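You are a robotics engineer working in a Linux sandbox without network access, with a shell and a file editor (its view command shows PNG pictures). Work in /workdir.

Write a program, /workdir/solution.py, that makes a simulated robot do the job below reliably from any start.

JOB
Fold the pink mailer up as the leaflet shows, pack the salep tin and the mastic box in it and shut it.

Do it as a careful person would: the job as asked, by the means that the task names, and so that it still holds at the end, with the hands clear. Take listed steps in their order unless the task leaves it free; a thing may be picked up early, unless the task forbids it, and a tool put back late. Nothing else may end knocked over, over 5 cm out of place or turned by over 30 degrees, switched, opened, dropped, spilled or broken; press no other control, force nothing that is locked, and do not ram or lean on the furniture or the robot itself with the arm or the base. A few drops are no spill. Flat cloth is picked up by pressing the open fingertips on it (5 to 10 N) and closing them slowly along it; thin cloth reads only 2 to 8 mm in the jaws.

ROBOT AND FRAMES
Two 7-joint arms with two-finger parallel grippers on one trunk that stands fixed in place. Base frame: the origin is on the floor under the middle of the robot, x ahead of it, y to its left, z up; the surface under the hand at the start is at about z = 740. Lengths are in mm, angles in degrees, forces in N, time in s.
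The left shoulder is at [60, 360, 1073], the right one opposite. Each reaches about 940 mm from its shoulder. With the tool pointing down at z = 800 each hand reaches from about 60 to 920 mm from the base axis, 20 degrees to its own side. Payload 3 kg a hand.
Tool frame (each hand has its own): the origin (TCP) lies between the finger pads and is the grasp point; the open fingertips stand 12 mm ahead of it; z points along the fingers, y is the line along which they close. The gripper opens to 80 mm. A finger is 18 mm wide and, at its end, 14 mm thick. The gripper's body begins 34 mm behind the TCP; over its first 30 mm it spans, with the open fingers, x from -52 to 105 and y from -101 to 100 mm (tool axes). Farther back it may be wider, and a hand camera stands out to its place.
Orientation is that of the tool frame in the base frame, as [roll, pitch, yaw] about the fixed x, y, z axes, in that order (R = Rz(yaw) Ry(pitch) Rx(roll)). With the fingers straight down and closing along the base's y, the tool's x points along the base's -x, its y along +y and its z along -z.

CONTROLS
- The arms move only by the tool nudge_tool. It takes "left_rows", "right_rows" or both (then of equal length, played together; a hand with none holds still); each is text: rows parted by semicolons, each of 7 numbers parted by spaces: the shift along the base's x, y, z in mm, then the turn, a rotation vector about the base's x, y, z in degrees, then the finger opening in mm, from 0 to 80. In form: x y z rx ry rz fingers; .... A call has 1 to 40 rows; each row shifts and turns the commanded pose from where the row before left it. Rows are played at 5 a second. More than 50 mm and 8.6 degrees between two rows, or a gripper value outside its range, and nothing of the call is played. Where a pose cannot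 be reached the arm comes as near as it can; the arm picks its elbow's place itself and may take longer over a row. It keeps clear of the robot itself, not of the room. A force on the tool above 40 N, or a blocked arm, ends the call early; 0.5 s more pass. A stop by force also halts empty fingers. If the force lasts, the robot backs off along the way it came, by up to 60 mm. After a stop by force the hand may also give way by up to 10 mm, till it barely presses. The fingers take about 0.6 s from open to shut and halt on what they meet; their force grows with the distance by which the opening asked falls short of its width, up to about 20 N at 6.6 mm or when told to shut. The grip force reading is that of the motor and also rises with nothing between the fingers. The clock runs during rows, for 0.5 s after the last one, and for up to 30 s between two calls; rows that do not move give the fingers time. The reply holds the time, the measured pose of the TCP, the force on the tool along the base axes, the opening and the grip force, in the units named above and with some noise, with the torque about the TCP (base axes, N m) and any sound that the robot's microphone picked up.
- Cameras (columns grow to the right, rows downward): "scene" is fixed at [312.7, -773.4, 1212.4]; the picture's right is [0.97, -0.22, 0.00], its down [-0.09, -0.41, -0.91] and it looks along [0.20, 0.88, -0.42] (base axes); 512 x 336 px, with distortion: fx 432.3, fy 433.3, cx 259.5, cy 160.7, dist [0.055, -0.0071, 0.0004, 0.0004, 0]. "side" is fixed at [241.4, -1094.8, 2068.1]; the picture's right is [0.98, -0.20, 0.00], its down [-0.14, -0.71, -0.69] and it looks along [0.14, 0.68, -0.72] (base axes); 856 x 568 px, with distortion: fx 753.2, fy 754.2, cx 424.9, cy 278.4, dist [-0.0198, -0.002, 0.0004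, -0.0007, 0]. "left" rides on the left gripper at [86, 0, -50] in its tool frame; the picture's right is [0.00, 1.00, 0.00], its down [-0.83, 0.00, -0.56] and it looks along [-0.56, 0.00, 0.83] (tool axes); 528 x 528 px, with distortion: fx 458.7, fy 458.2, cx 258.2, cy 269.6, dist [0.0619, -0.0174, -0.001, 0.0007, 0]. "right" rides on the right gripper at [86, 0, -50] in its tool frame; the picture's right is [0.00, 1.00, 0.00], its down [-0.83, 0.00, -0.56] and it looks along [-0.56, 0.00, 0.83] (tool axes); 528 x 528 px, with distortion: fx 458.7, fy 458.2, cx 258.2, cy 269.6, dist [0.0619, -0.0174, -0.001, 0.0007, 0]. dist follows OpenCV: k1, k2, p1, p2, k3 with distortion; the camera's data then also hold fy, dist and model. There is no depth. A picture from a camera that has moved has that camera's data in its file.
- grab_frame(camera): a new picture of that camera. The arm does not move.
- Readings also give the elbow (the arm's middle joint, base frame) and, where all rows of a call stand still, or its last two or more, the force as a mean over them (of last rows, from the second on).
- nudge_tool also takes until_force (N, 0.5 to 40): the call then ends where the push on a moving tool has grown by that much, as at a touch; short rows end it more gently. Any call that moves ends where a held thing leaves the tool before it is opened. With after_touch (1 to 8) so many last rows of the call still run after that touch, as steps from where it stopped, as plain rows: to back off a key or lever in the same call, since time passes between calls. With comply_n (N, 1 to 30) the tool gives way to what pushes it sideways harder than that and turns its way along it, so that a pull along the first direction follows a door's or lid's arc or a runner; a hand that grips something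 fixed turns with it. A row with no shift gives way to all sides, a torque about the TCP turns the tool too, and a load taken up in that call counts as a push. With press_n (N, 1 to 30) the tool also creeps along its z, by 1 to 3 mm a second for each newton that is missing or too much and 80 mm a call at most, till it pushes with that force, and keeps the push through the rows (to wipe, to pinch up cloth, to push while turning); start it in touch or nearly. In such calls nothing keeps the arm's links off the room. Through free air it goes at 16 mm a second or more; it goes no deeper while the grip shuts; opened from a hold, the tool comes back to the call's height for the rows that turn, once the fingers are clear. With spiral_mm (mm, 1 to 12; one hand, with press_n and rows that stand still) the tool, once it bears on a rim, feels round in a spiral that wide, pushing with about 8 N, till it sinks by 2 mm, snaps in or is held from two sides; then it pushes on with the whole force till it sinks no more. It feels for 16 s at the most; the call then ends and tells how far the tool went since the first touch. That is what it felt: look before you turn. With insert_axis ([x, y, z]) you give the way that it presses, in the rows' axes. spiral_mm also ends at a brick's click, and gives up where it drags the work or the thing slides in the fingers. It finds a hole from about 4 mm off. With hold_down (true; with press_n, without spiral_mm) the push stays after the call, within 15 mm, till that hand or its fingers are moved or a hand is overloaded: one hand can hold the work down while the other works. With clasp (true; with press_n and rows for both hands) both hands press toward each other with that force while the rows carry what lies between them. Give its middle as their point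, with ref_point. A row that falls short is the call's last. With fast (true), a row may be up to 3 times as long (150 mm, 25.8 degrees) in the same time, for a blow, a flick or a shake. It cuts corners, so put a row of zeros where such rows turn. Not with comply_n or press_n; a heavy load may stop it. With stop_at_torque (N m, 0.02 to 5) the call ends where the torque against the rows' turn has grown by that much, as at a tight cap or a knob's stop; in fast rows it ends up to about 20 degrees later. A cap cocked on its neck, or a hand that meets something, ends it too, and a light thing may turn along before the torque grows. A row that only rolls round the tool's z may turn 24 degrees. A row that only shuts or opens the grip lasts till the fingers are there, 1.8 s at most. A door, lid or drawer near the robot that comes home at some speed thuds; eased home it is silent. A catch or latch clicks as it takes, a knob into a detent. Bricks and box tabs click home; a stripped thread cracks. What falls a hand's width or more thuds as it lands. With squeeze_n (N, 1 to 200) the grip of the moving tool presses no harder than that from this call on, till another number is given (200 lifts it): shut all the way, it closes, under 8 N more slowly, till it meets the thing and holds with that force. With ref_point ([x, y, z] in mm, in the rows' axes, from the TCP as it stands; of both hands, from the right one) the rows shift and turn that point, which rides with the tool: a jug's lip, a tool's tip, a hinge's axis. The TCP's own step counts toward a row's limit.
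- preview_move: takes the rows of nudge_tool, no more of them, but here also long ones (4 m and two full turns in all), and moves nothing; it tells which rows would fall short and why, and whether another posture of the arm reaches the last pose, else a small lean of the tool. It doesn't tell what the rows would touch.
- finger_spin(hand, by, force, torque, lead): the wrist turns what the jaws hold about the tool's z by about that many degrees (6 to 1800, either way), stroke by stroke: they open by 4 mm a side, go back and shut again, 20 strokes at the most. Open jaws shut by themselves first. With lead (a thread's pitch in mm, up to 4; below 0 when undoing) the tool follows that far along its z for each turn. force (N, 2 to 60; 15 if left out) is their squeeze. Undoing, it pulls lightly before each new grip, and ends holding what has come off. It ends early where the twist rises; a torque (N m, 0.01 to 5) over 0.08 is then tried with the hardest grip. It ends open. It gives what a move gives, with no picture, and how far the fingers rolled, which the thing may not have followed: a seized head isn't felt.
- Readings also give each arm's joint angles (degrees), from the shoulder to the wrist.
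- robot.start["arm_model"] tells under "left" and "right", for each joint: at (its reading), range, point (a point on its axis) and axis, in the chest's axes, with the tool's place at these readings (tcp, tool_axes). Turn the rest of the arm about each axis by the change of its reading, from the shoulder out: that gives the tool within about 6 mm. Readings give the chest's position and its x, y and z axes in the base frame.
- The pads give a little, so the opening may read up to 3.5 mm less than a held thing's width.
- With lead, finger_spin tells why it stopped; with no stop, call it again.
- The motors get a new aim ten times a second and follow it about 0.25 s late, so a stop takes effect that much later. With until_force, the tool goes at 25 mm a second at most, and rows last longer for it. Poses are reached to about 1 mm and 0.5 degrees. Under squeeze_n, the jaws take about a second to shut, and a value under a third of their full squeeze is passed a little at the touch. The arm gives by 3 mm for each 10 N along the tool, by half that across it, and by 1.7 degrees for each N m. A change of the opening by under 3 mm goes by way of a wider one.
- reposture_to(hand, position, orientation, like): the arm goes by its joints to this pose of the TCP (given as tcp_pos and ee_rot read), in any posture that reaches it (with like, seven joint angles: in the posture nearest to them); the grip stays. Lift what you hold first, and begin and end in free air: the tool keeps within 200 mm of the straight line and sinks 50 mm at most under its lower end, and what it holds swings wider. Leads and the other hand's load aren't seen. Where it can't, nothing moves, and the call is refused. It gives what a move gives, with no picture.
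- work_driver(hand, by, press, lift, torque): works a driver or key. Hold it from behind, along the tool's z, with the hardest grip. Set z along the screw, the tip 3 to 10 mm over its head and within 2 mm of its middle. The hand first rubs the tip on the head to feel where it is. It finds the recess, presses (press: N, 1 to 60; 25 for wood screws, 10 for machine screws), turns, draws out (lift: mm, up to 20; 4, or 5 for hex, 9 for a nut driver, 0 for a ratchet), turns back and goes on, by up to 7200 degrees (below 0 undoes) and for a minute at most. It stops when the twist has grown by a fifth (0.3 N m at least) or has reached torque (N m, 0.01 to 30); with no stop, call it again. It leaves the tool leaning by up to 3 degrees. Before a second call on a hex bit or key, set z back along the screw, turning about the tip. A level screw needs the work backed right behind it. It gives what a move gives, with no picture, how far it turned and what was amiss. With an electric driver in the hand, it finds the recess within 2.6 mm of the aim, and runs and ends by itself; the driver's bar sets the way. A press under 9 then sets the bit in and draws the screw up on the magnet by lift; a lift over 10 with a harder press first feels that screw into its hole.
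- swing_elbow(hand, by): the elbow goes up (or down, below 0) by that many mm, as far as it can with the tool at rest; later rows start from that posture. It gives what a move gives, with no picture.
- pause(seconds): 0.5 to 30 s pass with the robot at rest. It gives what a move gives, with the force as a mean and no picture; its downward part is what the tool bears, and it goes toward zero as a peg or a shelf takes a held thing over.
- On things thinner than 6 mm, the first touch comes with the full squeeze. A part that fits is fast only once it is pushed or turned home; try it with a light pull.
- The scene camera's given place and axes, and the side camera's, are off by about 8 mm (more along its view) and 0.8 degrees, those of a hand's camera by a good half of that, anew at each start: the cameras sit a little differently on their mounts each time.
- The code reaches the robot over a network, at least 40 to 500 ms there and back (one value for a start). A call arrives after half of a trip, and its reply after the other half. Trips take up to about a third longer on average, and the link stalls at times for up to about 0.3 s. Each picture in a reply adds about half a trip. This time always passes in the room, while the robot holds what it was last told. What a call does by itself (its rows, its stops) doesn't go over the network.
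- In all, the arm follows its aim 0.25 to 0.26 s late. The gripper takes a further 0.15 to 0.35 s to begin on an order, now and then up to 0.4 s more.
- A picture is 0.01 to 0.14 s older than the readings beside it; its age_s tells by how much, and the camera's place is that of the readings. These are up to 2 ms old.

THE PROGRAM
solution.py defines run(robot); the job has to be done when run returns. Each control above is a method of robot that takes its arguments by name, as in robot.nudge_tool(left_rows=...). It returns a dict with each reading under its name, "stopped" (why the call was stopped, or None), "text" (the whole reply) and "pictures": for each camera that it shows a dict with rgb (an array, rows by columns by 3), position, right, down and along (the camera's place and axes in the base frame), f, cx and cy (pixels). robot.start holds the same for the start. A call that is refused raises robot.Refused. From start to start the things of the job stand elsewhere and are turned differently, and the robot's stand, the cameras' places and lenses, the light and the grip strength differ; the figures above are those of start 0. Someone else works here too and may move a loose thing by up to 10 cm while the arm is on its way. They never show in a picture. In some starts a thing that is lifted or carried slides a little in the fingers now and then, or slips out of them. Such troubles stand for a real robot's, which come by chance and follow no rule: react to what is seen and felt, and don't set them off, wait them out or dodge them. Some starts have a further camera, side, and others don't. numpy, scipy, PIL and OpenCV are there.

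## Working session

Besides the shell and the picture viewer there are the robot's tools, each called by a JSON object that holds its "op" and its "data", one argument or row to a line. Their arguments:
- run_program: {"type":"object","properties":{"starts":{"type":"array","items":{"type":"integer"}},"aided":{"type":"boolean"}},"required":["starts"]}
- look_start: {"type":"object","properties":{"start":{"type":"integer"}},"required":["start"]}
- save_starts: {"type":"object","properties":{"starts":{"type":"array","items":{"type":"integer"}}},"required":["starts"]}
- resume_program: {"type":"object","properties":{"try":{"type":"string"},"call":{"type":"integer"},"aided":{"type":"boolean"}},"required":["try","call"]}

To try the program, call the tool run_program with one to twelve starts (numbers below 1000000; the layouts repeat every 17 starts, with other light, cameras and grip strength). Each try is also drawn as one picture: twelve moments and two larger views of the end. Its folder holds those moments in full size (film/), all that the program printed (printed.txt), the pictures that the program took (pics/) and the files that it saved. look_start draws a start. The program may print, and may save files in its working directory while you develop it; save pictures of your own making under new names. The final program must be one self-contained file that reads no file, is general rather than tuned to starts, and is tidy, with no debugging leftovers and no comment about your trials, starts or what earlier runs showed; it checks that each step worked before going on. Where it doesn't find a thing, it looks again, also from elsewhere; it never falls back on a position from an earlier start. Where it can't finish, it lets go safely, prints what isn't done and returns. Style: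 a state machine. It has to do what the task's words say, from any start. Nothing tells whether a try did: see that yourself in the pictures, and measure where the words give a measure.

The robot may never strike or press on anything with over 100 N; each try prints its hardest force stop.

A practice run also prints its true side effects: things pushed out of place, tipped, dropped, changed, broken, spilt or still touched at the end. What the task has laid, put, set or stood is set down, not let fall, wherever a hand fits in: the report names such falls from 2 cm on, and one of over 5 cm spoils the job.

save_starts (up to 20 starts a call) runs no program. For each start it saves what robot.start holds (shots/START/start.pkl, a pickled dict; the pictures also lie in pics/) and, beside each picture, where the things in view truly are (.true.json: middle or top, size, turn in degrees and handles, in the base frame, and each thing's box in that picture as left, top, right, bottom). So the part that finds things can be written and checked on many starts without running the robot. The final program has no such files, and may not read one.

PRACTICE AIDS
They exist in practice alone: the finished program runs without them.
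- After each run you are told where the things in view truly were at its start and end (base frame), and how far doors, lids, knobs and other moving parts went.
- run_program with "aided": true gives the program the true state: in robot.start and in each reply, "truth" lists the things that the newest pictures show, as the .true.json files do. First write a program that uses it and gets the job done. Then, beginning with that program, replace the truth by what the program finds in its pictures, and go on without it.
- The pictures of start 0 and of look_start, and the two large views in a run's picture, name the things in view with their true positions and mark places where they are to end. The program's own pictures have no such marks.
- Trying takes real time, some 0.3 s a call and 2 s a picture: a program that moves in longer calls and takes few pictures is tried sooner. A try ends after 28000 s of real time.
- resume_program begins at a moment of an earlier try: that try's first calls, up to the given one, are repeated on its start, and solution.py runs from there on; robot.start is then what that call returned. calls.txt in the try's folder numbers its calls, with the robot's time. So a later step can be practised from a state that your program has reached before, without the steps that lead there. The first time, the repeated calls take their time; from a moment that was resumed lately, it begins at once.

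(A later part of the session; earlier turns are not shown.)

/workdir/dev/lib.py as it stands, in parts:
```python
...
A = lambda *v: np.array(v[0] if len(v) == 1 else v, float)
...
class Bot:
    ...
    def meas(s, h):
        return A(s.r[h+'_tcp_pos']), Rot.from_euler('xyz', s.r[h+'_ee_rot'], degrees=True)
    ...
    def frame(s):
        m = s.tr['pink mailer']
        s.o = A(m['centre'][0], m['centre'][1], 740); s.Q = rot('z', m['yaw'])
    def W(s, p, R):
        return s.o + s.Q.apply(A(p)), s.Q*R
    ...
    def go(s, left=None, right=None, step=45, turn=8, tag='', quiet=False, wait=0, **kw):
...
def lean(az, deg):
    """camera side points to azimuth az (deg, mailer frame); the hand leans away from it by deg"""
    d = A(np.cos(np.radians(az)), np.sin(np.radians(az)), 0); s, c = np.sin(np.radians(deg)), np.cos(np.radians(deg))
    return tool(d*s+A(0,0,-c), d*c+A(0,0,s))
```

{"op": "run_program", "data": {
  "starts": [2],
  "aided": true
}}

```text
start 2: the program ran to its end; ended at 33 s after 15 calls; force stops 0; side effects: parcel is still touched; picture: runs/013_start2/film.png
truly, at the start (base frame, mm): pink mailer middle [635.0, 32.0, 741.0], turned 173.0 degrees; salep tin middle [743.0, 387.0, 748.0], turned 138.0 degrees; pink mailer inside top [635.0, 29.0, 743.0], turned 173.0 degrees; mastic box middle [591.0, -413.0, 748.0], turned -172.0 degrees; pink mailer tuck flap middle [605.0, -215.0, 741.0], turned to -0.0 degrees (shut 90.0, open 0.0); pink mailer lid middle [615.0, -136.0, 741.0], turned to -0.0 degrees (shut 90.0, open 0.0); pink mailer left lid wing middle [712.0, -149.0, 741.0], turned to 0.0 degrees (shut 90.0, open 0.0); pink mailer right lid wing middle [517.0, -125.0, 741.0], turned to 0.0 degrees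 (shut 90.0, open 0.0); pink mailer back wall middle [625.0, -53.0, 741.0], turned to -0.0 degrees (shut 90.0, open 0.0); pink mailer left back ear middle [734.0, -64.0, 741.0], turned to 0.0 degrees (shut 90.0, open 0.0); pink mailer right back ear middle [516.0, -38.0, 741.0], turned to 0.0 degrees (shut 90.0, open 0.0); pink mailer right front ear middle [536.0, 129.0, 741.0], turned to -0.0 degrees (shut 90.0, open 0.0); pink mailer front wall middle [645.0, 117.0, 741.0], turned to 0.0 degrees (shut 90.0, open 0.0); pink mailer left outer wall middle [752.0, 18.0, 741.0], turned to -0.0 degrees (shut 90.0, open 0.0); pink mailer left wall top middle [784.0, 14.0, 741.0], turned to 0.0 degrees (shut 90.0, open 0.0); pink mailer right outer wall middle [518.0, 47.0, 741.0], turned to -0.0 degrees (shut 90.0, open 0.0)
truly, at the end (base frame, mm): pink mailer middle [636.0, 32.0, 741.0], turned 173.0 degrees; salep tin middle [743.0, 387.0, 748.0], turned 138.0 degrees; pink mailer inside top [636.0, 28.0, 743.0], turned 173.0 degrees; mastic box middle [591.0, -413.0, 748.0], turned -172.0 degrees; pink mailer front wall middle [646.0, 117.0, 742.0], turned to 0.2 degrees (shut 90.0, open 0.0); pink mailer back wall middle [626.0, -53.0, 741.0], turned to 0.0 degrees (shut 90.0, open 0.0); pink mailer left outer wall middle [753.0, 18.0, 741.0], turned to 0.0 degrees (shut 90.0, open 0.0); pink mailer right front ear middle [537.0, 128.0, 742.0], turned to 0.0 degrees (shut 90.0, open 0.0); pink mailer left back ear middle [735.0, -64.0, 742.0], turned to 0.0 degrees (shut 90.0, open 0.0); pink mailer left wall top middle [785.0, 15.0, 742.0], turned to -0.0 degrees (shut 90.0, open 0.0); pink mailer right outer wall middle [519.0, 46.0, 741.0], turned to 0.0 degrees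 (shut 90.0, open 0.0); pink mailer left front ear middle [755.0, 103.0, 742.0], turned to 0.0 degrees (shut 90.0, open 0.0); pink mailer right back ear middle [517.0, -39.0, 742.0], turned to 0.0 degrees (shut 90.0, open 0.0); pink mailer lid middle [617.0, -136.0, 742.0], turned to -0.0 degrees (shut 90.0, open 0.0); pink mailer right wall top middle [487.0, 49.0, 742.0], turned to -0.0 degrees (shut 90.0, open 0.0); pink mailer left inner wall middle [817.0, 11.0, 742.0], turned to -0.0 degrees (shut 90.0, open 0.0)
truly, parts that move: pink mailer tuck flap turns from 90 (shut) to 0 (open) degrees: -0 at the start, -0 to -0 on the way, -0 at the end; pink mailer lid turns from 90 (shut) to 0 (open) degrees: -0 at the start, -0 to -0 on the way, -0 at the end; pink mailer left lid wing turns from 90 (shut) to 0 (open) degrees: 0 at the start, 0 to 0 on the way, 0 at the end; pink mailer right lid wing turns from 90 (shut) to 0 (open) degrees: 0 at the start, 0 to 0 on the way, 0 at the end; pink mailer back wall turns from 90 (shut) to 0 (open) degrees: -0 at the start, -0 to -0 on the way, 0 at the end; pink mailer left back ear turns from 90 (shut) to 0 (open) degrees: 0 at the start, 0 to 0 on the way, 0 at the end; pink mailer right back ear turns from 90 (shut) to 0 (open) degrees: 0 at the start, 0 to 0 on the way, 0 at the end; pink mailer right front ear turns from 90 (shut) to 0 (open) degrees: -0 at the start, -0 to -0 on the way, 0 at the end
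#2 hold t=6.0 r p[-24.5 18.3 17.8] e[-0.5 0.3 -4.2] a0.1 f[5.8 3.8 17.4] g69.7 |  | m [636, 33, 741] y173 t0 
#4 wipe t=9.9 l p[26.8 -122.9 12.3] e[0.8 -1.9 -2.7] a0.2 f[-1.1 -3.2 1.6] g0.2 |  | m [636, 33, 741] y173 t0 
#5 th20 t=13.0 l p[27.3 -120.2 29.0] e[1.3 -0.8 -3.1] a0.6 f[-1.0 -7.7 -1.5] g0.2 | F=14 | m [636, 32, 741] y173 t0 
#8 wipe t=18.1 l p[24.2 -123.3 12.4] e[-1.8 -2.3 -2.6] a0.6 f[0.2 -9.9 3.8] g0.2 |  | m [636, 32, 741] y173 t0 
#9 th20 t=20.3 l p[24.7 -120.7 30.2] e[-1.3 -0.9 -2.0] a0.7 f[0.6 -8.0 -2.0] g0.2 | F=15 | m [636, 32, 741] y173 t0 
#12 wipe t=25.7 l p[26.3 -122.8 12.3] e[0.3 -1.8 -2.7] a0.6 f[3.1 -10.6 5.9] g0.2 |  | m [636, 32, 741] y173 t0 
#13 th20 t=28.7 l p[26.5 -116.4 31.8] e[0.5 2.9 -0.3] a0.2 f[0.1 0.2 -0.6] g0.2 |  | m [636, 32, 741] y173 t0 
#14 th60 t=31.3 l p[26.3 -73.3 47.9] e[0.3 20.5 -14.6] a0.3 f[-0.9 0.7 -0.4] g0.2 |  | m [636, 32, 741] y173 t0 
#15 off t=32.5 l p[27.3 -73.7 55.3] e[1.0 -0.4 -0.6] a0.2 f[0.2 -0.1 0.6] g0.2 |  | m [636, 32, 741] y173 t0
```

```bash
cd /workdir; head -8 runs/013*/printed.txt | cut -c1-220
```

```text
#2 hold t=6.0 r p[-24.5 18.3 17.8] e[-0.5 0.3 -4.2] a0.1 f[5.8 3.8 17.4] g69.7 |  | m [636, 33, 741] y173 t0 
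#4 wipe t=9.9 l p[26.8 -122.9 12.3] e[0.8 -1.9 -2.7] a0.2 f[-1.1 -3.2 1.6] g0.2 |  | m [636, 33, 741] y173 t0 
#5 th20 t=13.0 l p[27.3 -120.2 29.0] e[1.3 -0.8 -3.1] a0.6 f[-1.0 -7.7 -1.5] g0.2 | F=14 | m [636, 32, 741] y173 t0 
#8 wipe t=18.1 l p[24.2 -123.3 12.4] e[-1.8 -2.3 -2.6] a0.6 f[0.2 -9.9 3.8] g0.2 |  | m [636, 32, 741] y173 t0 
#9 th20 t=20.3 l p[24.7 -120.7 30.2] e[-1.3 -0.9 -2.0] a0.7 f[0.6 -8.0 -2.0] g0.2 | F=15 | m [636, 32, 741] y173 t0 
#12 wipe t=25.7 l p[26.3 -122.8 12.3] e[0.3 -1.8 -2.7] a0.6 f[3.1 -10.6 5.9] g0.2 |  | m [636, 32, 741] y173 t0 
#13 th20 t=28.7 l p[26.5 -116.4 31.8] e[0.5 2.9 -0.3] a0.2 f[0.1 0.2 -0.6] g0.2 |  | m [636, 32, 741] y173 t0 
#14 th60 t=31.3 l p[26.3 -73.3 47.9] e[0.3 20.5 -14.6] a0.3 f[-0.9 0.7 -0.4] g0.2 |  | m [636, 32, 741] y173 t0 
```

```bash
cd /workdir; ls; cat dev/lib.py; cat dev/e6.py; cat b.sh; cat m.py
```

```text
__pycache__
b.sh
dev
m.py
pics
runs
shots
solution.py
start0
t1.py
t2.py
t3.py
t4.py
import numpy as np, json
from scipy.spatial.transform import Rotation as Rot

A = lambda *v: np.array(v[0] if len(v) == 1 else v, float)
def unit(v):
    v = A(v); return v/np.linalg.norm(v)
def rot(axis, deg):
    ax = {'x': A(1,0,0), 'y': A(0,1,0), 'z': A(0,0,1)}[axis] if isinstance(axis, str) else unit(axis)
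    return Rot.from_rotvec(ax*deg, degrees=True)
def tool(z, x):
    z = unit(z); x = A(x); x = unit(x - z*(x@z))
    return Rot.from_matrix(np.c_[x, np.cross(z, x), z])
DOWN = tool([0,0,-1], [-1,0,0])
def cam_pose(pos, along, down):
    along = unit(along); down = A(down); down = unit(down - along*(down@along))
    Cw = np.c_[np.cross(down, along), down, along]
    Ct = np.c_[[0,1,0],[-0.8268,0,-0.5624],[-0.5624,0,0.8268]]
    R = Rot.from_matrix(Cw@Ct.T)
    return A(pos)-R.apply([86,0,-50]), R
fm = lambda v: '['+' '.join('%.1f' % x for x in v)+']'
SHORT = {'front wall':'F','back wall':'B','lid':'LID','tuck flap':'T','left front ear':'lfe','right front ear':'rfe','left back ear':'lbe','right back ear':'rbe',
 'left outer wall':'lo','left wall top':'lt','left inner wall':'li','right outer wall':'ro','right wall top':'rt','right inner wall':'ri','left lid wing':'lw','right lid wing':'rw'}

class Bot:
    def __init__(s, robot):
        s.robot = robot; s.r = robot.start; s.cmd = {}; s.g = {}; s.tr = {}; s.n = 0
        for h in ('left', 'right'):
            s.cmd[h] = s.meas(h); s.g[h] = float(np.clip(round(s.r[h+'_opening']), 0, 80))
        s.take(robot.start)
    def meas(s, h):
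        return A(s.r[h+'_tcp_pos']), Rot.from_euler('xyz', s.r[h+'_ee_rot'], degrees=True)
    def take(s, r):
        s.fresh = set()
        for t in r.get('truth', []):
            s.tr[t['name']] = t; s.fresh.add(t['name'])
    def frame(s):
        m = s.tr['pink mailer']
        s.o = A(m['centre'][0], m['centre'][1], 740); s.Q = rot('z', m['yaw'])
    def W(s, p, R):
        return s.o + s.Q.apply(A(p)), s.Q*R
    def ang(s):
        m = s.tr.get('pink mailer', {})
        return ' '.join('%s=%.0f' % (v, s.tr['pink mailer '+k]['now']) for k, v in SHORT.items() if 'pink mailer '+k in s.fresh and abs(s.tr['pink mailer '+k]['now']) >= 1) + \
          ' | m %s y%d t%s' % ([int(v) for v in m.get('centre')], m.get('yaw'), m.get('tilt'))
    def show(s, tag, hands):
        out = []
        for h in hands:
            p, R = s.meas(h); f = A(s.r[h+'_force']); e = p - s.cmd[h][0]
            if hasattr(s, 'o'):
                p = s.Q.inv().apply(p-s.o); f = s.Q.inv().apply(f); e = s.Q.inv().apply(e)
            out.append('%s p%s e%s a%.1f f%s g%.1f' % (h[0], fm(p), fm(e), np.degrees((R*s.cmd[h][1].inv()).magnitude()), fm(f), s.r[h+'_opening']))
        snd = [l[:150] for l in s.r['text'].split('\n') if not l.startswith(('left_', 'right_', 'chest', 'clock')) and "joints allow" not in l and not l.startswith("stops so far")]
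        print('#%d %s t=%.1f %s | %s %s' % (s.n, tag, s.r['clock'], ' ; '.join(out), s.ang(), ' / '.join(snd)))
    def rows(s, h, way, step, turn):
        p, R = s.cmd[h]; g = s.g[h]; out = []
        for w in way:
            p1, R1 = A(w[0]), w[1]; g1 = w[2] if len(w) > 2 else g
            rv = (R1*R.inv()).as_rotvec(degrees=True)
            n = int(max(1, np.ceil(np.linalg.norm(p1-p)/step), np.ceil(np.linalg.norm(rv)/turn)))
            out += [np.r_[(p1-p)/n, rv/n, g1]]*n
            p, R, g = p1, R1, g1
        return out, (p, R), g
    def go(s, left=None, right=None, step=45, turn=8, tag='', quiet=False, wait=0, **kw):
        ways = {h: w for h, w in (('left', left), ('right', right)) if w is not None}
        plan = {h: s.rows(h, w, step, turn) for h, w in ways.items()}
        n = max(len(v[0]) for v in plan.values()) + wait
        for h, v in plan.items():
            v[0].extend([np.r_[np.zeros(6), v[2]]]*(n-len(v[0])))
        for i in range(0, n, 40):
            s.r = s.robot.nudge_tool(**{h+'_rows': ';'.join(' '.join('%.3f' % x for x in row) for row in v[0][i:i+40]) for h, v in plan.items()}, **kw); s.n += 1
            if s.r['stopped']: break
        for h, v in plan.items():
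            s.cmd[h], s.g[h] = v[1], v[2]
        s.take(s.r)
        if not quiet or s.r['stopped']: s.show(tag, ways)
        if s.r['stopped'] or 'press_n' in kw:
            for h in plan: s.cmd[h] = (s.meas(h)[0], s.cmd[h][1])
        return s.r
    def pic(s, cam):
        q = s.robot.grab_frame(camera=cam); s.n += 1; s.take(q); print('#%d pic %s %s' % (s.n, cam, s.ang()))
        return q['pictures'][cam]
def lean(az, deg):
    """camera side points to azimuth az (deg, mailer frame); the hand leans away from it by deg"""
    d = A(np.cos(np.radians(az)), np.sin(np.radians(az)), 0); s, c = np.sin(np.radians(deg)), np.cos(np.radians(deg))
    return tool(d*s+A(0,0,-c), d*c+A(0,0,s))
import time
def run(robot):
    t0=time.time()
    b = Bot(robot); b.frame(); W = b.W
    RH = lean(-90, 35); RV = lean(90, 0); RP = lean(90, 40)
    X = 26; h='left'
    loc = lambda: b.Q.inv().apply(b.meas(h)[0]-b.o)
    b.go(right=[W([-24,18,120],RH)+(70,), W([-24,18,22],RH)], left=[W([X,-128,120],RV)+(0,), W([X,-128,18],RV)], quiet=True)
    b.go(right=[b.cmd['right']]*5, press_n=18, hold_down=True, insert_axis=[0,0,-1], tag='hold')
    r = 58
    def arc(y0, z0, a0, a1, d, pre=0, N=7):
        def P(th):
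            t = np.radians(th); return W([X, y0+r-r*np.cos(t), z0+r*np.sin(t)], RV)
        b.cmd[h] = P(a0); t = np.radians((a0+a1)/2)
        b.go(left=[P(a0)]*pre+[P(t) for t in np.arange(a0+d, a1+0.1, d)], tag='th%d'%a1, press_n=N, insert_axis=b.Q.apply([0,np.cos(t),-np.sin(t)]).tolist())
    for k in range(3):
        b.frame()
        b.go(left=[W([X,-129,22],RV), W([X,-128,15],RV)], quiet=True)
        b.go(left=[b.cmd[h]]*3+[W([X,y,15],RV) for y in np.arange(-127,-120.9,1.5)], press_n=3, insert_axis=[0,0,-1], tag='wipe')
        p = loc(); arc(p[1], p[2], 0, 20, (2.5,5,2.5)[k], 2, (7,7,5)[k])
        if k < 2:
            p = loc(); b.go(left=[W([X,p[1]-14,p[2]],RV)], quiet=True)
    arc(p[1], p[2], 20, 60, 5)
    p,R = b.cmd[h]; b.go(left=[(p+[0,0,8],R)], tag='off'); b.frame()
    def C(th, r=46):   # finger's upper front edge at radius r behind the panel
        t = np.radians(th); c = A(X, -56.6-r*np.cos(t)-1.5*np.sin(t), 1.5+r*np.sin(t)-1.5*np.cos(t))
        return W(c-RP.apply([9,0,12.4]), RP)
    if b.tr['pink mailer front wall']['now'] < 20: return
    b.go(left=[W([X,-140,60],RP), W([X,-135,25],RP), C(20)], step=20, tag='under')
    b.go(left=[C(t) for t in (25,35,45,55,65,75,85,90)], tag='90')
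    b.go(left=[C(70),C(45)], step=15, tag='back')
    for th,w in ((105,0),(120,0),(120,50),(135,0)):
        b.go(left=[C(t) for t in np.arange(th-40,th+1,10)], step=12, tag='to %d'%th, wait=min(w,30))
        b.go(left=[C(th-25),C(th-50)], step=12, tag='back')
    b.go(left=[b.cmd[h]], wait=25, tag='later')
    print(time.time()-t0)
#!/bin/bash
cd /workdir; cat dev/lib.py "$@" > solution.py; python3 -m py_compile solution.py
import sys,glob
from PIL import Image
# montage: m.py rundir [cols] [size] [first] [last]
d=sys.argv[1]; cols=int(sys.argv[2]) if len(sys.argv)>2 else 3; sz=int(sys.argv[3]) if len(sys.argv)>3 else 500
fs=[f for f in sorted(glob.glob(glob.glob('runs/'+d+'*')[0]+'/pics/*.png')) if not f.split('/')[-1].startswith('000_')]
a=int(sys.argv[4]) if len(sys.argv)>4 else 0; b=int(sys.argv[5]) if len(sys.argv)>5 else len(fs)
fs=fs[a:b]; print([f.split('/')[-1] for f in fs])
ims=[Image.open(f).convert('RGB') for f in fs]
ims=[i.resize((sz,int(sz*i.size[1]/i.size[0])),Image.LANCZOS) for i in ims]
h=max(i.size[1] for i in ims)
W=Image.new('RGB',(sz*cols,h*((len(ims)+cols-1)//cols)))
for k,i in enumerate(ims): W.paste(i,((k%cols)*sz,(k//cols)*h))
W.save('pics/m.png')
```

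```bash
cd /workdir; cat dev/model.py; cat dev/vis.py; cat t3.py; cat shots/0/pics/000_scene.true.json | head -c 6000
```

```text
"""Offline model: arm kinematics, hand shape, mailer panels, clearances, drawing."""
import numpy as np, pickle, cv2
from scipy.spatial.transform import Rotation as Rot
AM = pickle.load(open('/workdir/shots/0/start.pkl','rb'))['arm_model']
def rodr(a, t):
    K = np.array([[0,-a[2],a[1]],[a[2],0,-a[0]],[-a[1],a[0],0]]); return np.eye(3)+np.sin(t)*K+(1-np.cos(t))*K@K
class Arm:
    def __init__(s, h):
        m = AM[h]; s.at = np.radians(m['at']); s.rng = np.radians(m['range']); s.P = np.array(m['point'])+[0,0,1073]
        s.ax = np.array(m['axis']); s.ax /= np.linalg.norm(s.ax,axis=1)[:,None]
        s.tcp = np.array(m['tcp'])+[0,0,1073]; s.R0 = np.array(m['tool_axes']).T
        s.nom = np.radians([0,0,0,125,0,55,0.]); s.h = h
    def fk(s, q):
        R = np.eye(3); t = np.zeros(3); P = []; X = []
        for i in range(7):
            P.append(R@s.P[i]+t); X.append(R@s.ax[i])
            Ri = rodr(s.ax[i], q[i]-s.at[i]); t = t+R@(s.P[i]-Ri@s.P[i]); R = R@Ri
        return R@s.tcp+t, R@s.R0, np.array(P), np.array(X)
    def ik(s, p, R, q=None, it=60):
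        q = s.at.copy() if q is None else q.copy()
        for k in range(it):
            p0, R0, P, X = s.fk(q)
            e = np.r_[(p-p0)/300, Rot.from_matrix(R@R0.T).as_rotvec()]
            J = np.vstack([np.cross(X, p0-P).T/300, X.T]); n = np.linalg.norm(e)
            if n > 0.3: e *= 0.3/n
            Ji = J.T@np.linalg.inv(J@J.T+1e-4*np.eye(6))
            pull = (s.nom-q)*np.array([.2,0,1,0,.15,0,0])*(0.25 if k < it-8 else 0)
            dq = Ji@e+(np.eye(7)-Ji@J)@pull
            q = np.clip(q+dq, s.rng[:,0], s.rng[:,1])
            if n < 1e-4 and np.abs(dq).max() < 3e-3: break
        p0, R0, P, X = s.fk(q)
        return q, np.linalg.norm(p-p0), np.degrees(Rot.from_matrix(R@R0.T).magnitude())
ARMS = {h: Arm(h) for h in ('left','right')}
def boxes(g):
    B = [('slab',(0,0,-67),(20,102,33)), ('block',(-42,0,-62.5),(12,20,18.5)), ('cam',(90,0,-64),(16,14,16)), ('stick',(50,0,-85),(30,5,14)), ('bump',(0,0,-128),(22,95,22))]
    for s in (1,-1):
        B += [('tip',(0,s*(g/2+7),2.7),(9,7,9.7)), ('shank',(0,s*(g/2+13),-14),(10,7,7)), ('shank',(0,s*(g/2+17),-27),(10.5,10,7))]
    return B
def box_pts(c, h, d=6):
    ax = [np.linspace(-h[i],h[i],max(2,int(2*h[i]/d)+1)) for i in range(3)]
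    G = np.stack(np.meshgrid(*ax,indexing='ij'),-1).reshape(-1,3)
    return G[(np.abs(np.abs(G)-h)<1e-6).any(1)]+c
def box_sdf(P, c, h):
    d = np.abs(P-c)-h; return np.linalg.norm(np.maximum(d,0),axis=1)+np.minimum(d.max(1),0)
def seg_sdf(P, a, b, r):
    t = np.clip((P-a)@(b-a)/max((b-a)@(b-a),1e-9),0,1); return np.linalg.norm(P-a-t[:,None]*(b-a),axis=1)-r
class Hand:
    def __init__(s, h, p, R, g, q=None):
        s.h, s.p, s.R, s.g = h, np.array(p,float), R.as_matrix(), g
        s.q, s.ep, s.er = ARMS[h].ik(s.p, s.R, q); _,_,P,X = ARMS[h].fk(s.q)
        T = lambda v: s.R@np.array(v,float)+s.p
        s.caps = [('l7',T([0,0,-145]),T([0,0,-250]),46), ('l6',P[5]-X[5]*25,P[5]+X[5]*25,58), ('l6',P[5],T([0,0,-207]),50), ('fore',P[3],P[5],62), ('upper',P[0],P[3],70)]
        s.B = boxes(g)
    def sdf(s, P):
        L = (P-s.p)@s.R
        D = [box_sdf(L,np.array(c),np.array(h)) for n,c,h in s.B]+[seg_sdf(P,a,b,r) for n,a,b,r in s.caps]
        D = np.array(D); i,j = np.unravel_index(D.argmin(),D.shape); return D[i,j], ([b[0] for b in s.B]+[c[0] for c in s.caps])[i], j
    def part_dist(s, P):
        L = (P-s.p)@s.R; out = {}
        for n,c,h in s.B: out[n] = min(out.get(n,1e9), box_sdf(L,np.array(c),np.array(h)).min())
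        for n,a,b,r in s.caps: out[n] = min(out.get(n,1e9), seg_sdf(P,a,b,r).min())
        return out
    def lowest(s):
        out = [((box_pts(np.array(c),np.array(h),500)@s.R.T+s.p)[:,2].min()-740,n) for n,c,h in s.B if n not in ('tip','shank')]+[(min(a[2],b[2])-r-740,n) for n,a,b,r in s.caps]
        return min(out)
def hand_gap(a, b):
    best = (1e9,)
    for u,v in ((a,b),(b,a)):
        for n,c,h in u.B:
            d,m,_ = v.sdf(box_pts(np.array(c),np.array(h),10)@u.R.T+u.p); best = min(best,(d,u.h[0]+'.'+n,v.h[0]+'.'+m))
        for n,p,q,r in u.caps:
            d,m,_ = v.sdf(np.linspace(p,q,20)); best = min(best,(d-r,u.h[0]+'.'+n,v.h[0]+'.'+m))
    return best
# panels: name -> (parent, hinge point, hinge axis, polygon) in the flat blank's frame
def panels():
    P = {'base': (None,None,None,[(-88.3,-56.6),(88.3,-56.6),(88.3,56.6),(-88.3,56.6)]),
         'F': ('base',(0,-56.6),(-1,0),[(-85,-56.6),(85,-56.6),(85,-114.2),(-85,-114.2)]),
         'B': ('base',(0,56.6),(1,0),[(-85,56.6),(85,56.6),(85,114.4),(-85,114.4)]),
         'LID': ('B',(0,114.4),(1,0),[(-77,114.4),(77,114.4),(77,224.2),(-77,224.2)]),
         'T': ('LID',(0,224.2),(1,0),[(-72.3,224.2),(72.3,224.2),(72.3,254),(66,269),(50,275.5),(-50,275.5),(-66,269),(-72.3,254)])}
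    for k,s in (('l',-1),('r',1)):
        m = lambda pts,t=1: [(s*x,t*y) for x,y in pts]
        ear = [(85,58.7),(134,58.7),(137,62),(137,96),(113,110),(85,112)]
        P[k+'fe'] = ('F',(s*85,0),(0,-s),m(ear,-1)); P[k+'be'] = ('B',(s*85,0),(0,-s),m(ear))
        P[k+'o'] = ('base',(s*88.3,0),(0,-s),m([(88.3,-57.5),(146.4,-57.5),(146.4,57.5),(88.3,57.5)]))
        P[k+'t'] = (k+'o',(s*146.4,0),(0,-s),m([(146.4,-53.5),(153.1,-53.3),(153.1,53.3),(146.4,53.5)]))
        P[k+'i'] = (k+'t',(s*153.1,0),(0,-s),m([(153.1,-53.3),(208.5,-50.3),(208.5,50.3),(153.1,53.3)]))
        P[k+'w'] = ('LID',(s*77,0),(0,-s),m([(77,117.5),(92,122),(110,139),(125.8,164),(125.8,201),(77,217)]))
    return P
PAN = panels()
def fold(ang):
    T = {}
    for n,(par,pt,ax,poly) in PAN.items():
        if par is None: T[n] = (np.eye(3),np.array([0,0,1.5])); continue
        R,t = T[par]; Ri = rodr(np.array([*ax,0.]),np.radians(ang.get(n,0))); c = np.array([*pt,0.])
        T[n] = (R@Ri, t+R@(c-Ri@c))
    return T
_PTS = {}
for n,v in PAN.items():
    poly = np.array(v[3],np.float32); lo,hi = poly.min(0),poly.max(0)
    g = [(x,y) for x in np.arange(lo[0],hi[0],5) for y in np.arange(lo[1],hi[1],5) if cv2.pointPolygonTest(poly,(float(x),float(y)),False)>=0]
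    for a,b in zip(poly,np.roll(poly,-1,0)): g += list(np.linspace(a,b,int(np.linalg.norm(a-b)/3)+2))
    _PTS[n] = np.c_[np.array(g),np.zeros(len(g))]
class Scene:
    def __init__(s, o=(520,0,740), yaw=-90):
        s.o = np.array(o,float); s.Q = Rot.from_euler('z',yaw,degrees=True); s.q = {'left':None,'right':None}
    def check(s, ang, hands, tag='', lim=12, draw=None):
        T = fold(ang); H = {}
        for h,(p,R,g) in hands.items():
            H[h] = Hand(h, s.o+s.Q.apply(np.array(p,float)), s.Q*R, g, s.q[h]); s.q[h] = H[h].q
        out = tag
        if len(H) == 2: d = hand_gap(H['left'],H['right']); out += ' gap %.0f %s/%s' % d
        for h,a in H.items():
            out += ' | %s' % h[0]
            mg = np.degrees(np.minimum(a.q-ARMS[h].rng[:,0],ARMS[h].rng[:,1]-a.q))
            if a.ep > 1 or a.er > .5: out += ' UNREACH %.0f %.0f' % (a.ep,a.er)
            if mg.min() < 15: out += ' j%d@%.0f' % (mg.argmin()+1, np.degrees(a.q[mg.argmin()]))
            lo = a.lowest()
            if lo[0] < lim: out += ' table:%s %.0f' % (lo[1],lo[0])
            for n,(R,t) in T.items():
                for part,d in a.part_dist(s.o+s.Q.apply(_PTS[n]@R.T+t)).items():
                    if d-1.5 < (lim if part not in ('tip','shank') else 3): out += ' %s-%s %.0f' % (part,n,d-1.5)
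        print(out); s.last = (T,H)
        if draw is not None: draw.append(s.draw(tag))
        return H
    def draw(s, tag='', views=((1,0,0,0,0,1),(0,1,0,0,0,1),(1,0,0,0,1,0)), sc=0.8):
        T,H = s.last; ims = []
        for v in views:
            im = np.full((340,440,3),255,np.uint8); M = np.array(v,float).reshape(2,3); c0 = np.array([220,320 if v[5] else 200])
            px = lambda P: np.round(c0+(np.atleast_2d(P)@M.T)*[sc,-sc]).astype(np.int32)
            L = lambda P: s.Q.inv().apply(P-s.o)
            if v[5]: cv2.line(im,(0,320),(440,320),(150,150,150))
            for h,a in H.items():
                col = (0,120,255) if h=='left' else (0,150,0)
                for n,c,hh in a.B: cv2.polylines(im,[cv2.convexHull(px(L(box_pts(np.array(c),np.array(hh),500)@a.R.T+a.p)))],True,col)
                for n,p,q,r in a.caps[:4]:
                    u = np.linspace(0,6.28,20); C = np.c_[np.cos(u),np.sin(u)]*r*sc
                    cv2.polylines(im,[cv2.convexHull(np.vstack([px(L(p))+C,px(L(q))+C]).astype(np.int32))],True,tuple(int(x*.4+150) for x in col))
            for n,(R,t) in T.items(): cv2.polylines(im,[px(np.c_[np.array(PAN[n][3]),np.zeros(len(PAN[n][3]))]@R.T+t)],True,(220,0,80))
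            cv2.putText(im,tag,(4,14),0,.45,(0,0,0)); ims.append(im)
        return np.hstack(ims)
import numpy as np, json, cv2
from PIL import Image
def load(path):
    c=json.load(open(path+'.json')); c['rgb']=np.array(Image.open(path+'.png').convert('RGB')); return c
def project(c,P):
    P=np.asarray(P,float)-np.array(c['position'])
    z=P@np.array(c['along']); x=P@np.array(c['right'])/z; y=P@np.array(c['down'])/z
    k1,k2,p1,p2,k3=c.get('dist',[0]*5); r2=x*x+y*y; d=1+k1*r2+k2*r2*r2+k3*r2**3
    xd=x*d+2*p1*x*y+p2*(r2+2*x*x); yd=y*d+p1*(r2+2*y*y)+2*p2*x*y
    return np.stack([c['f']*xd+c['cx'],c.get('fy',c['f'])*yd+c['cy']],-1)
def rectify(c,o,yaw,xr,yr,s,z):
    xs=np.arange(xr[0],xr[1],1/s); ys=np.arange(yr[1],yr[0],-1/s)
    X,Y=np.meshgrid(xs,ys); a=np.radians(yaw)
    P=np.stack([o[0]+X*np.cos(a)-Y*np.sin(a),o[1]+X*np.sin(a)+Y*np.cos(a),np.full_like(X,z)],-1)
    uv=project(c,P).astype(np.float32)
    return cv2.remap(c['rgb'],uv[...,0],uv[...,1],cv2.INTER_CUBIC)
import sys; sys.path.insert(0,'dev')
from model import *; from lib import *
S=Scene((635,32,740),173); D=[]
RH = lean(-90, 35); RV = lean(90, 0); RP = lean(90, 40); X=26
for th in (0,30,60):
  t=np.radians(th)
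  H=S.check({'F':th}, {'right':([-14,18,18],RH,70),'left':([X,-65-58*np.cos(t),13+58*np.sin(t)],RV,0)},'lift',draw=D)
for th in (20,60,90,120,135):
  t=np.radians(th); r=46;c = A(X, -56.6-r*np.cos(t)-1.5*np.sin(t), 1.5+r*np.sin(t)-1.5*np.cos(t))
  H=S.check({'F':max(th,30)}, {'right':([-14,18,18],RH,70),'left':(c-RP.apply([9,0,12.4]),RP,0)},'push',draw=D)
{"time_s": 0.0, "things": [{"name": "pink mailer", "centre": [422.0, 156.0, 741.0], "size": [176.0, 113.0, 3.0], "yaw": -135.0, "tilt": 0, "foot_top_z": [740.0, 743.0], "box": [173, 156, 255, 196]}, {"name": "salep tin", "centre": [363.0, 364.0, 748.0], "size": [95.0, 56.0, 17.0], "yaw": -112.0, "tilt": 0, "foot_top_z": [740.0, 757.0], "box": [170, 133, 200, 151]}, {"name": "pink mailer inside", "top": [425.0, 153.0, 743.0], "size": [132.0, 86.0], "yaw": -135.0}, {"name": "mastic box", "centre": [492.0, -273.0, 748.0], "size": [80.0, 50.0, 17.0], "yaw": 178.0, "tilt": 0, "foot_top_z": [740.0, 757.0], "box": [270, 270, 329, 307]}, {"name": "pink mailer left front ear", "centre": [440.0, 293.0, 741.0], "handles": [[457.0, 304.0, 741.0]], "moves": "turns", "axis": [0.7, -0.71, 0.0], "pivot": [421.0, 277.0, 741.0], "now": -0.0, "shut_open": [90.0, 0.0], "box": [203, 147, 228, 156]}, {"name": "pink mailer left wall top", "centre": [528.0, 261.0, 741.0], "moves": "turns", "axis": [0.7, -0.71, 0.0], "pivot": [526.0, 259.0, 741.0], "now": 0.0, "shut_open": [90.0, 0.0], "box": [233, 149, 269, 158]}, {"name": "pink mailer left inner wall", "centre": [551.0, 284.0, 741.0], "handles": [[565.0, 298.0, 741.0]], "moves": "turns", "axis": [0.7, -0.71, 0.0], "pivot": [530.0, 264.0, 741.0], "now": 0.0, "shut_open": [90.0, 0.0], "box": [235, 142, 278, 157]}, {"name": "pink mailer left outer wall", "centre": [505.0, 239.0, 741.0], "moves":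 "turns", "axis": [0.7, -0.71, 0.0], "pivot": [484.0, 218.0, 741.0], "now": -0.0, "shut_open": [90.0, 0.0], "box": [220, 149, 269, 167]}, {"name": "pink mailer front wall", "centre": [362.0, 216.0, 741.0], "moves": "turns", "axis": [0.71, 0.7, 0.0], "pivot": [382.0, 196.0, 741.0], "now": 0.0, "shut_open": [90.0, 0.0], "box": [156, 152, 219, 183]}, {"name": "pink mailer left back ear", "centre": [559.0, 173.0, 741.0], "handles": [[570.0, 190.0, 741.0]], "moves": "turns", "axis": [0.7, -0.71, 0.0], "pivot": [543.0, 154.0, 741.0], "now": 0.0, "shut_open": [90.0, 0.0], "box": [257, 160, 280, 173]}, {"name": "pink mailer tuck flap", "centre": [598.0, -21.0, 741.0], "handles": [[610.0, -34.0, 741.0]], "moves": "turns", "axis": [-0.71, -0.7, 0.0], "pivot": [580.0, -3.0, 741.0], "now": -0.0, "shut_open": [90.0, 0.0], "box": [283, 186, 332, 221]}, {"name": "pink mailer right lid wing", "centre": [472.0, -34.0, 741.0], "handles": [[466.0, -57.0, 741.0]], "moves": "turns", "axis": [-0.7, 0.71, 0.0], "pivot": [485.0, -18.0, 741.0], "now": 0.0, "shut_open": [90.0, 0.0], "box": [236, 201, 278, 224]}, {"name": "pink mailer back wall", "centre": [482.0, 95.0, 741.0], "moves": "turns", "axis": [-0.71, -0.7, 0.0], "pivot": [462.0, 116.0, 741.0], "now": -0.0, "shut_open": [90.0, 0.0], "box": [213, 167, 276, 203]}, {"name": "pink mailer lid", "centre": [541.0, 36.0, 741.0], "moves": "turns", "axis": [-0.71, -0.7, 0.0], "pivot": [503.0, 75.0, 741.0], "now": -0.0, "shut_open": [90.0, 0.0], "box": [237, 173, 315, 217]}, {"name": "pink mailer right front ear", "centre": [285.0, 138.0, 741.0], "handles": [[273.0, 121.0, 741.0]], "moves": "turns", "axis": [-0.7, 0.71, 0.0], "pivot": [301.0, 157.0, 741.0], "now": -0.0, "shut_open": [90.0, 0.0], "box": [145, 177, 173, 192]}, {"name": "pink mailer right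 outer wall", "centre": [338.0, 73.0, 741.0], "moves": "turns", "axis": [-0.7, 0.71, 0.0], "pivot": [359.0, 94.0, 741.0], "now": -0.0, "shut_open": [90.0, 0.0], "box": [154, 183, 212, 209]}]}
```

View /workdir/start0/pics/000_side.png

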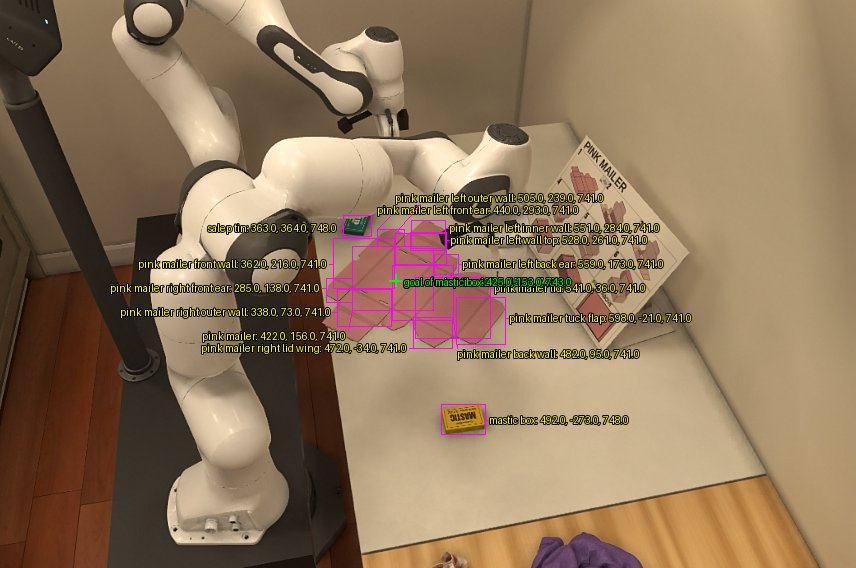

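```bash
cd /workdir; cat > dev/e7.py <<'EOF'
import time
def run(robot):
    t0=time.time()
    b = Bot(robot); b.frame(); W = b.W
    RH = lean(-90, 35); RV = lean(90, 0); RP = lean(90, 40)
    X = 26; h='left'
    loc = lambda: b.Q.inv().apply(b.meas(h)[0]-b.o)
    b.go(right=[W([-24,18,120],RH)+(70,), W([-24,18,22],RH)], left=[W([X,-128,120],RV)+(0,), W([X,-128,18],RV)], quiet=True)
    b.go(right=[b.cmd['right']]*5, press_n=20, hold_down=True, insert_axis=[0,0,-1], tag='hold')
    r = 58
    def arc(y0, z0, a0, a1, d, pre=0, N=7):
        def P(th):
            t = np.radians(th); return W([X, y0+r-r*np.cos(t), z0+r*np.sin(t)], RV)
        b.cmd[h] = P(a0); t = np.radians((a0+a1)/2)
        b.go(left=[P(a0)]*pre+[P(t) for t in np.arange(a0+d, a1+0.1, d)], tag='th%d'%a1, press_n=N, insert_axis=b.Q.apply([0,np.cos(t),-np.sin(t)]).tolist())
    b.frame()
    b.go(left=[W([X,-129,22],RV), W([X,-128,15],RV)], quiet=True)
    b.go(left=[b.cmd[h]]*3+[W([X,y,15],RV) for y in np.arange(-127,-120.9,1.5)], press_n=3, insert_axis=[0,0,-1], tag='wipe')
    p = loc(); arc(p[1], p[2], 0, 20, 2.5, 2, 8)
    arc(p[1], p[2], 20, 40, 4, 0, 8)
    arc(p[1], p[2], 40, 60, 4, 0, 8)
    p,R = b.cmd[h]; b.go(left=[(p+[0,0,8],R)], tag='off'); b.frame()
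    def C(th, r=46):   # finger's upper front edge at radius r behind the panel
        t = np.radians(th); c = A(X, -56.6-r*np.cos(t)-1.5*np.sin(t), 1.5+r*np.sin(t)-1.5*np.cos(t))
        return W(c-RP.apply([9,0,12.4]), RP)
    if b.tr['pink mailer front wall']['now'] < 20: return
    b.go(left=[W([X,-140,60],RP), W([X,-135,25],RP), C(20)], step=20, tag='under')
    b.go(left=[C(t) for t in (25,35,45,55,65,75,85,90)], tag='90')
    b.go(left=[C(70),C(45)], step=15, tag='back')
    for th,w in ((105,0),(120,0),(120,50),(130,0)):
        b.go(left=[C(t) for t in np.arange(th-40,th+1,10)], step=12, tag='to %d'%th, wait=min(w,30))
        b.go(left=[C(th-25),C(th-50)], step=12, tag='back')
    b.go(left=[b.cmd[h]], wait=25, tag='later')
    print(time.time()-t0)
EOF
./b.sh dev/e7.py
```

```text
(no output)
```

{"op": "run_program", "data": {
  "starts": [2],
  "aided": true
}}

```text
start 2: the program ran to its end; ended at 18 s after 8 calls; force stops 0; side effects: parcel is still touched; picture: runs/014_start2/film.png
truly, at the start (base frame, mm): pink mailer middle [635.0, 32.0, 741.0], turned 173.0 degrees; salep tin middle [743.0, 387.0, 748.0], turned 138.0 degrees; pink mailer inside top [635.0, 29.0, 743.0], turned 173.0 degrees; mastic box middle [591.0, -413.0, 748.0], turned -172.0 degrees; pink mailer tuck flap middle [605.0, -215.0, 741.0], turned to -0.0 degrees (shut 90.0, open 0.0); pink mailer lid middle [615.0, -136.0, 741.0], turned to -0.0 degrees (shut 90.0, open 0.0); pink mailer left lid wing middle [712.0, -149.0, 741.0], turned to 0.0 degrees (shut 90.0, open 0.0); pink mailer right lid wing middle [517.0, -125.0, 741.0], turned to 0.0 degrees (shut 90.0, open 0.0); pink mailer back wall middle [625.0, -53.0, 741.0], turned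 to -0.0 degrees (shut 90.0, open 0.0); pink mailer left back ear middle [734.0, -64.0, 741.0], turned to 0.0 degrees (shut 90.0, open 0.0); pink mailer right back ear middle [516.0, -38.0, 741.0], turned to 0.0 degrees (shut 90.0, open 0.0); pink mailer right front ear middle [536.0, 129.0, 741.0], turned to -0.0 degrees (shut 90.0, open 0.0); pink mailer front wall middle [645.0, 117.0, 741.0], turned to 0.0 degrees (shut 90.0, open 0.0); pink mailer left outer wall middle [752.0, 18.0, 741.0], turned to -0.0 degrees (shut 90.0, open 0.0); pink mailer left wall top middle [784.0, 14.0, 741.0], turned to 0.0 degrees (shut 90.0, open 0.0); pink mailer right outer wall middle [518.0, 47.0, 741.0], turned to -0.0 degrees (shut 90.0, open 0.0)
truly, at the end (base frame, mm): pink mailer middle [636.0, 32.0, 741.0], turned 173.0 degrees; salep tin middle [743.0, 387.0, 748.0], turned 138.0 degrees; pink mailer inside top [636.0, 28.0, 743.0], turned 173.0 degrees; mastic box middle [591.0, -413.0, 748.0], turned -172.0 degrees; pink mailer front wall middle [646.0, 117.0, 742.0], turned to 0.0 degrees (shut 90.0, open 0.0); pink mailer back wall middle [626.0, -53.0, 741.0], turned to 0.0 degrees (shut 90.0, open 0.0); pink mailer left outer wall middle [753.0, 18.0, 741.0], turned to 0.0 degrees (shut 90.0, open 0.0); pink mailer right front ear middle [537.0, 129.0, 742.0], turned to 0.0 degrees (shut 90.0, open 0.0); pink mailer left back ear middle [735.0, -64.0, 741.0], turned to 0.0 degrees (shut 90.0, open 0.0); pink mailer right outer wall middle [519.0, 46.0, 741.0], turned to 0.0 degrees (shut 90.0, open 0.0); pink mailer left wall top middle [785.0, 15.0, 742.0], turned to -0.0 degrees (shut 90.0, open 0.0); pink mailer left front ear middle [755.0, 103.0, 742.0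], turned to 0.0 degrees (shut 90.0, open 0.0); pink mailer right wall top middle [487.0, 50.0, 742.0], turned to -0.0 degrees (shut 90.0, open 0.0); pink mailer right back ear middle [517.0, -39.0, 742.0], turned to 0.0 degrees (shut 90.0, open 0.0); pink mailer lid middle [616.0, -136.0, 742.0], turned to -0.0 degrees (shut 90.0, open 0.0); pink mailer left inner wall middle [816.0, 11.0, 742.0], turned to -0.0 degrees (shut 90.0, open 0.0)
truly, parts that move: pink mailer tuck flap turns from 90 (shut) to 0 (open) degrees: -0 at the start, -0 to -0 on the way, -0 at the end; pink mailer lid turns from 90 (shut) to 0 (open) degrees: -0 at the start, -0 to -0 on the way, -0 at the end; pink mailer left lid wing turns from 90 (shut) to 0 (open) degrees: 0 at the start, 0 to 0 on the way, 0 at the end; pink mailer right lid wing turns from 90 (shut) to 0 (open) degrees: 0 at the start, 0 to 0 on the way, 0 at the end; pink mailer back wall turns from 90 (shut) to 0 (open) degrees: -0 at the start, -0 to -0 on the way, 0 at the end; pink mailer left back ear turns from 90 (shut) to 0 (open) degrees: 0 at the start, 0 to 0 on the way, 0 at the end; pink mailer right back ear turns from 90 (shut) to 0 (open) degrees: 0 at the start, 0 to 0 on the way, 0 at the end; pink mailer right front ear turns from 90 (shut) to 0 (open) degrees: -0 at the start, -0 to -0 on the way, 0 at the end
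#2 hold t=6.0 r p[-24.5 18.3 17.8] e[-0.5 0.3 -4.2] a0.1 f[6.2 4.2 19.2] g69.7 |  | m [636, 33, 741] y173 t0 
#4 wipe t=9.9 l p[27.0 -122.8 12.3] e[1.0 -1.8 -2.7] a0.3 f[0.9 -2.2 2.6] g0.2 |  | m [636, 33, 741] y173 t0 
#5 th20 t=13.0 l p[27.4 -119.9 29.4] e[1.4 -0.5 -2.7] a0.6 f[-0.6 -8.2 -1.4] g0.2 | F=15 | m [636, 32, 741] y173 t0 
#6 th40 t=14.9 l p[26.8 -91.9 39.8] e[0.8 17.3 -9.8] a0.3 f[0.4 -0.3 -0.3] g0.2 |  | m [636, 32, 741] y173 t0 
#7 th60 t=16.8 l p[27.2 -66.2 40.5] e[1.2 27.6 -22.0] a0.4 f[0.1 -0.6 -0.1] g0.2 |  | m [636, 32, 741] y173 t0 
#8 off t=18.0 l p[26.6 -65.6 48.1] e[-0.6 0.5 -0.4] a0.2 f[-0.0 1.0 0.7] g0.2 |  | m [636, 32, 741] y173 t0
```

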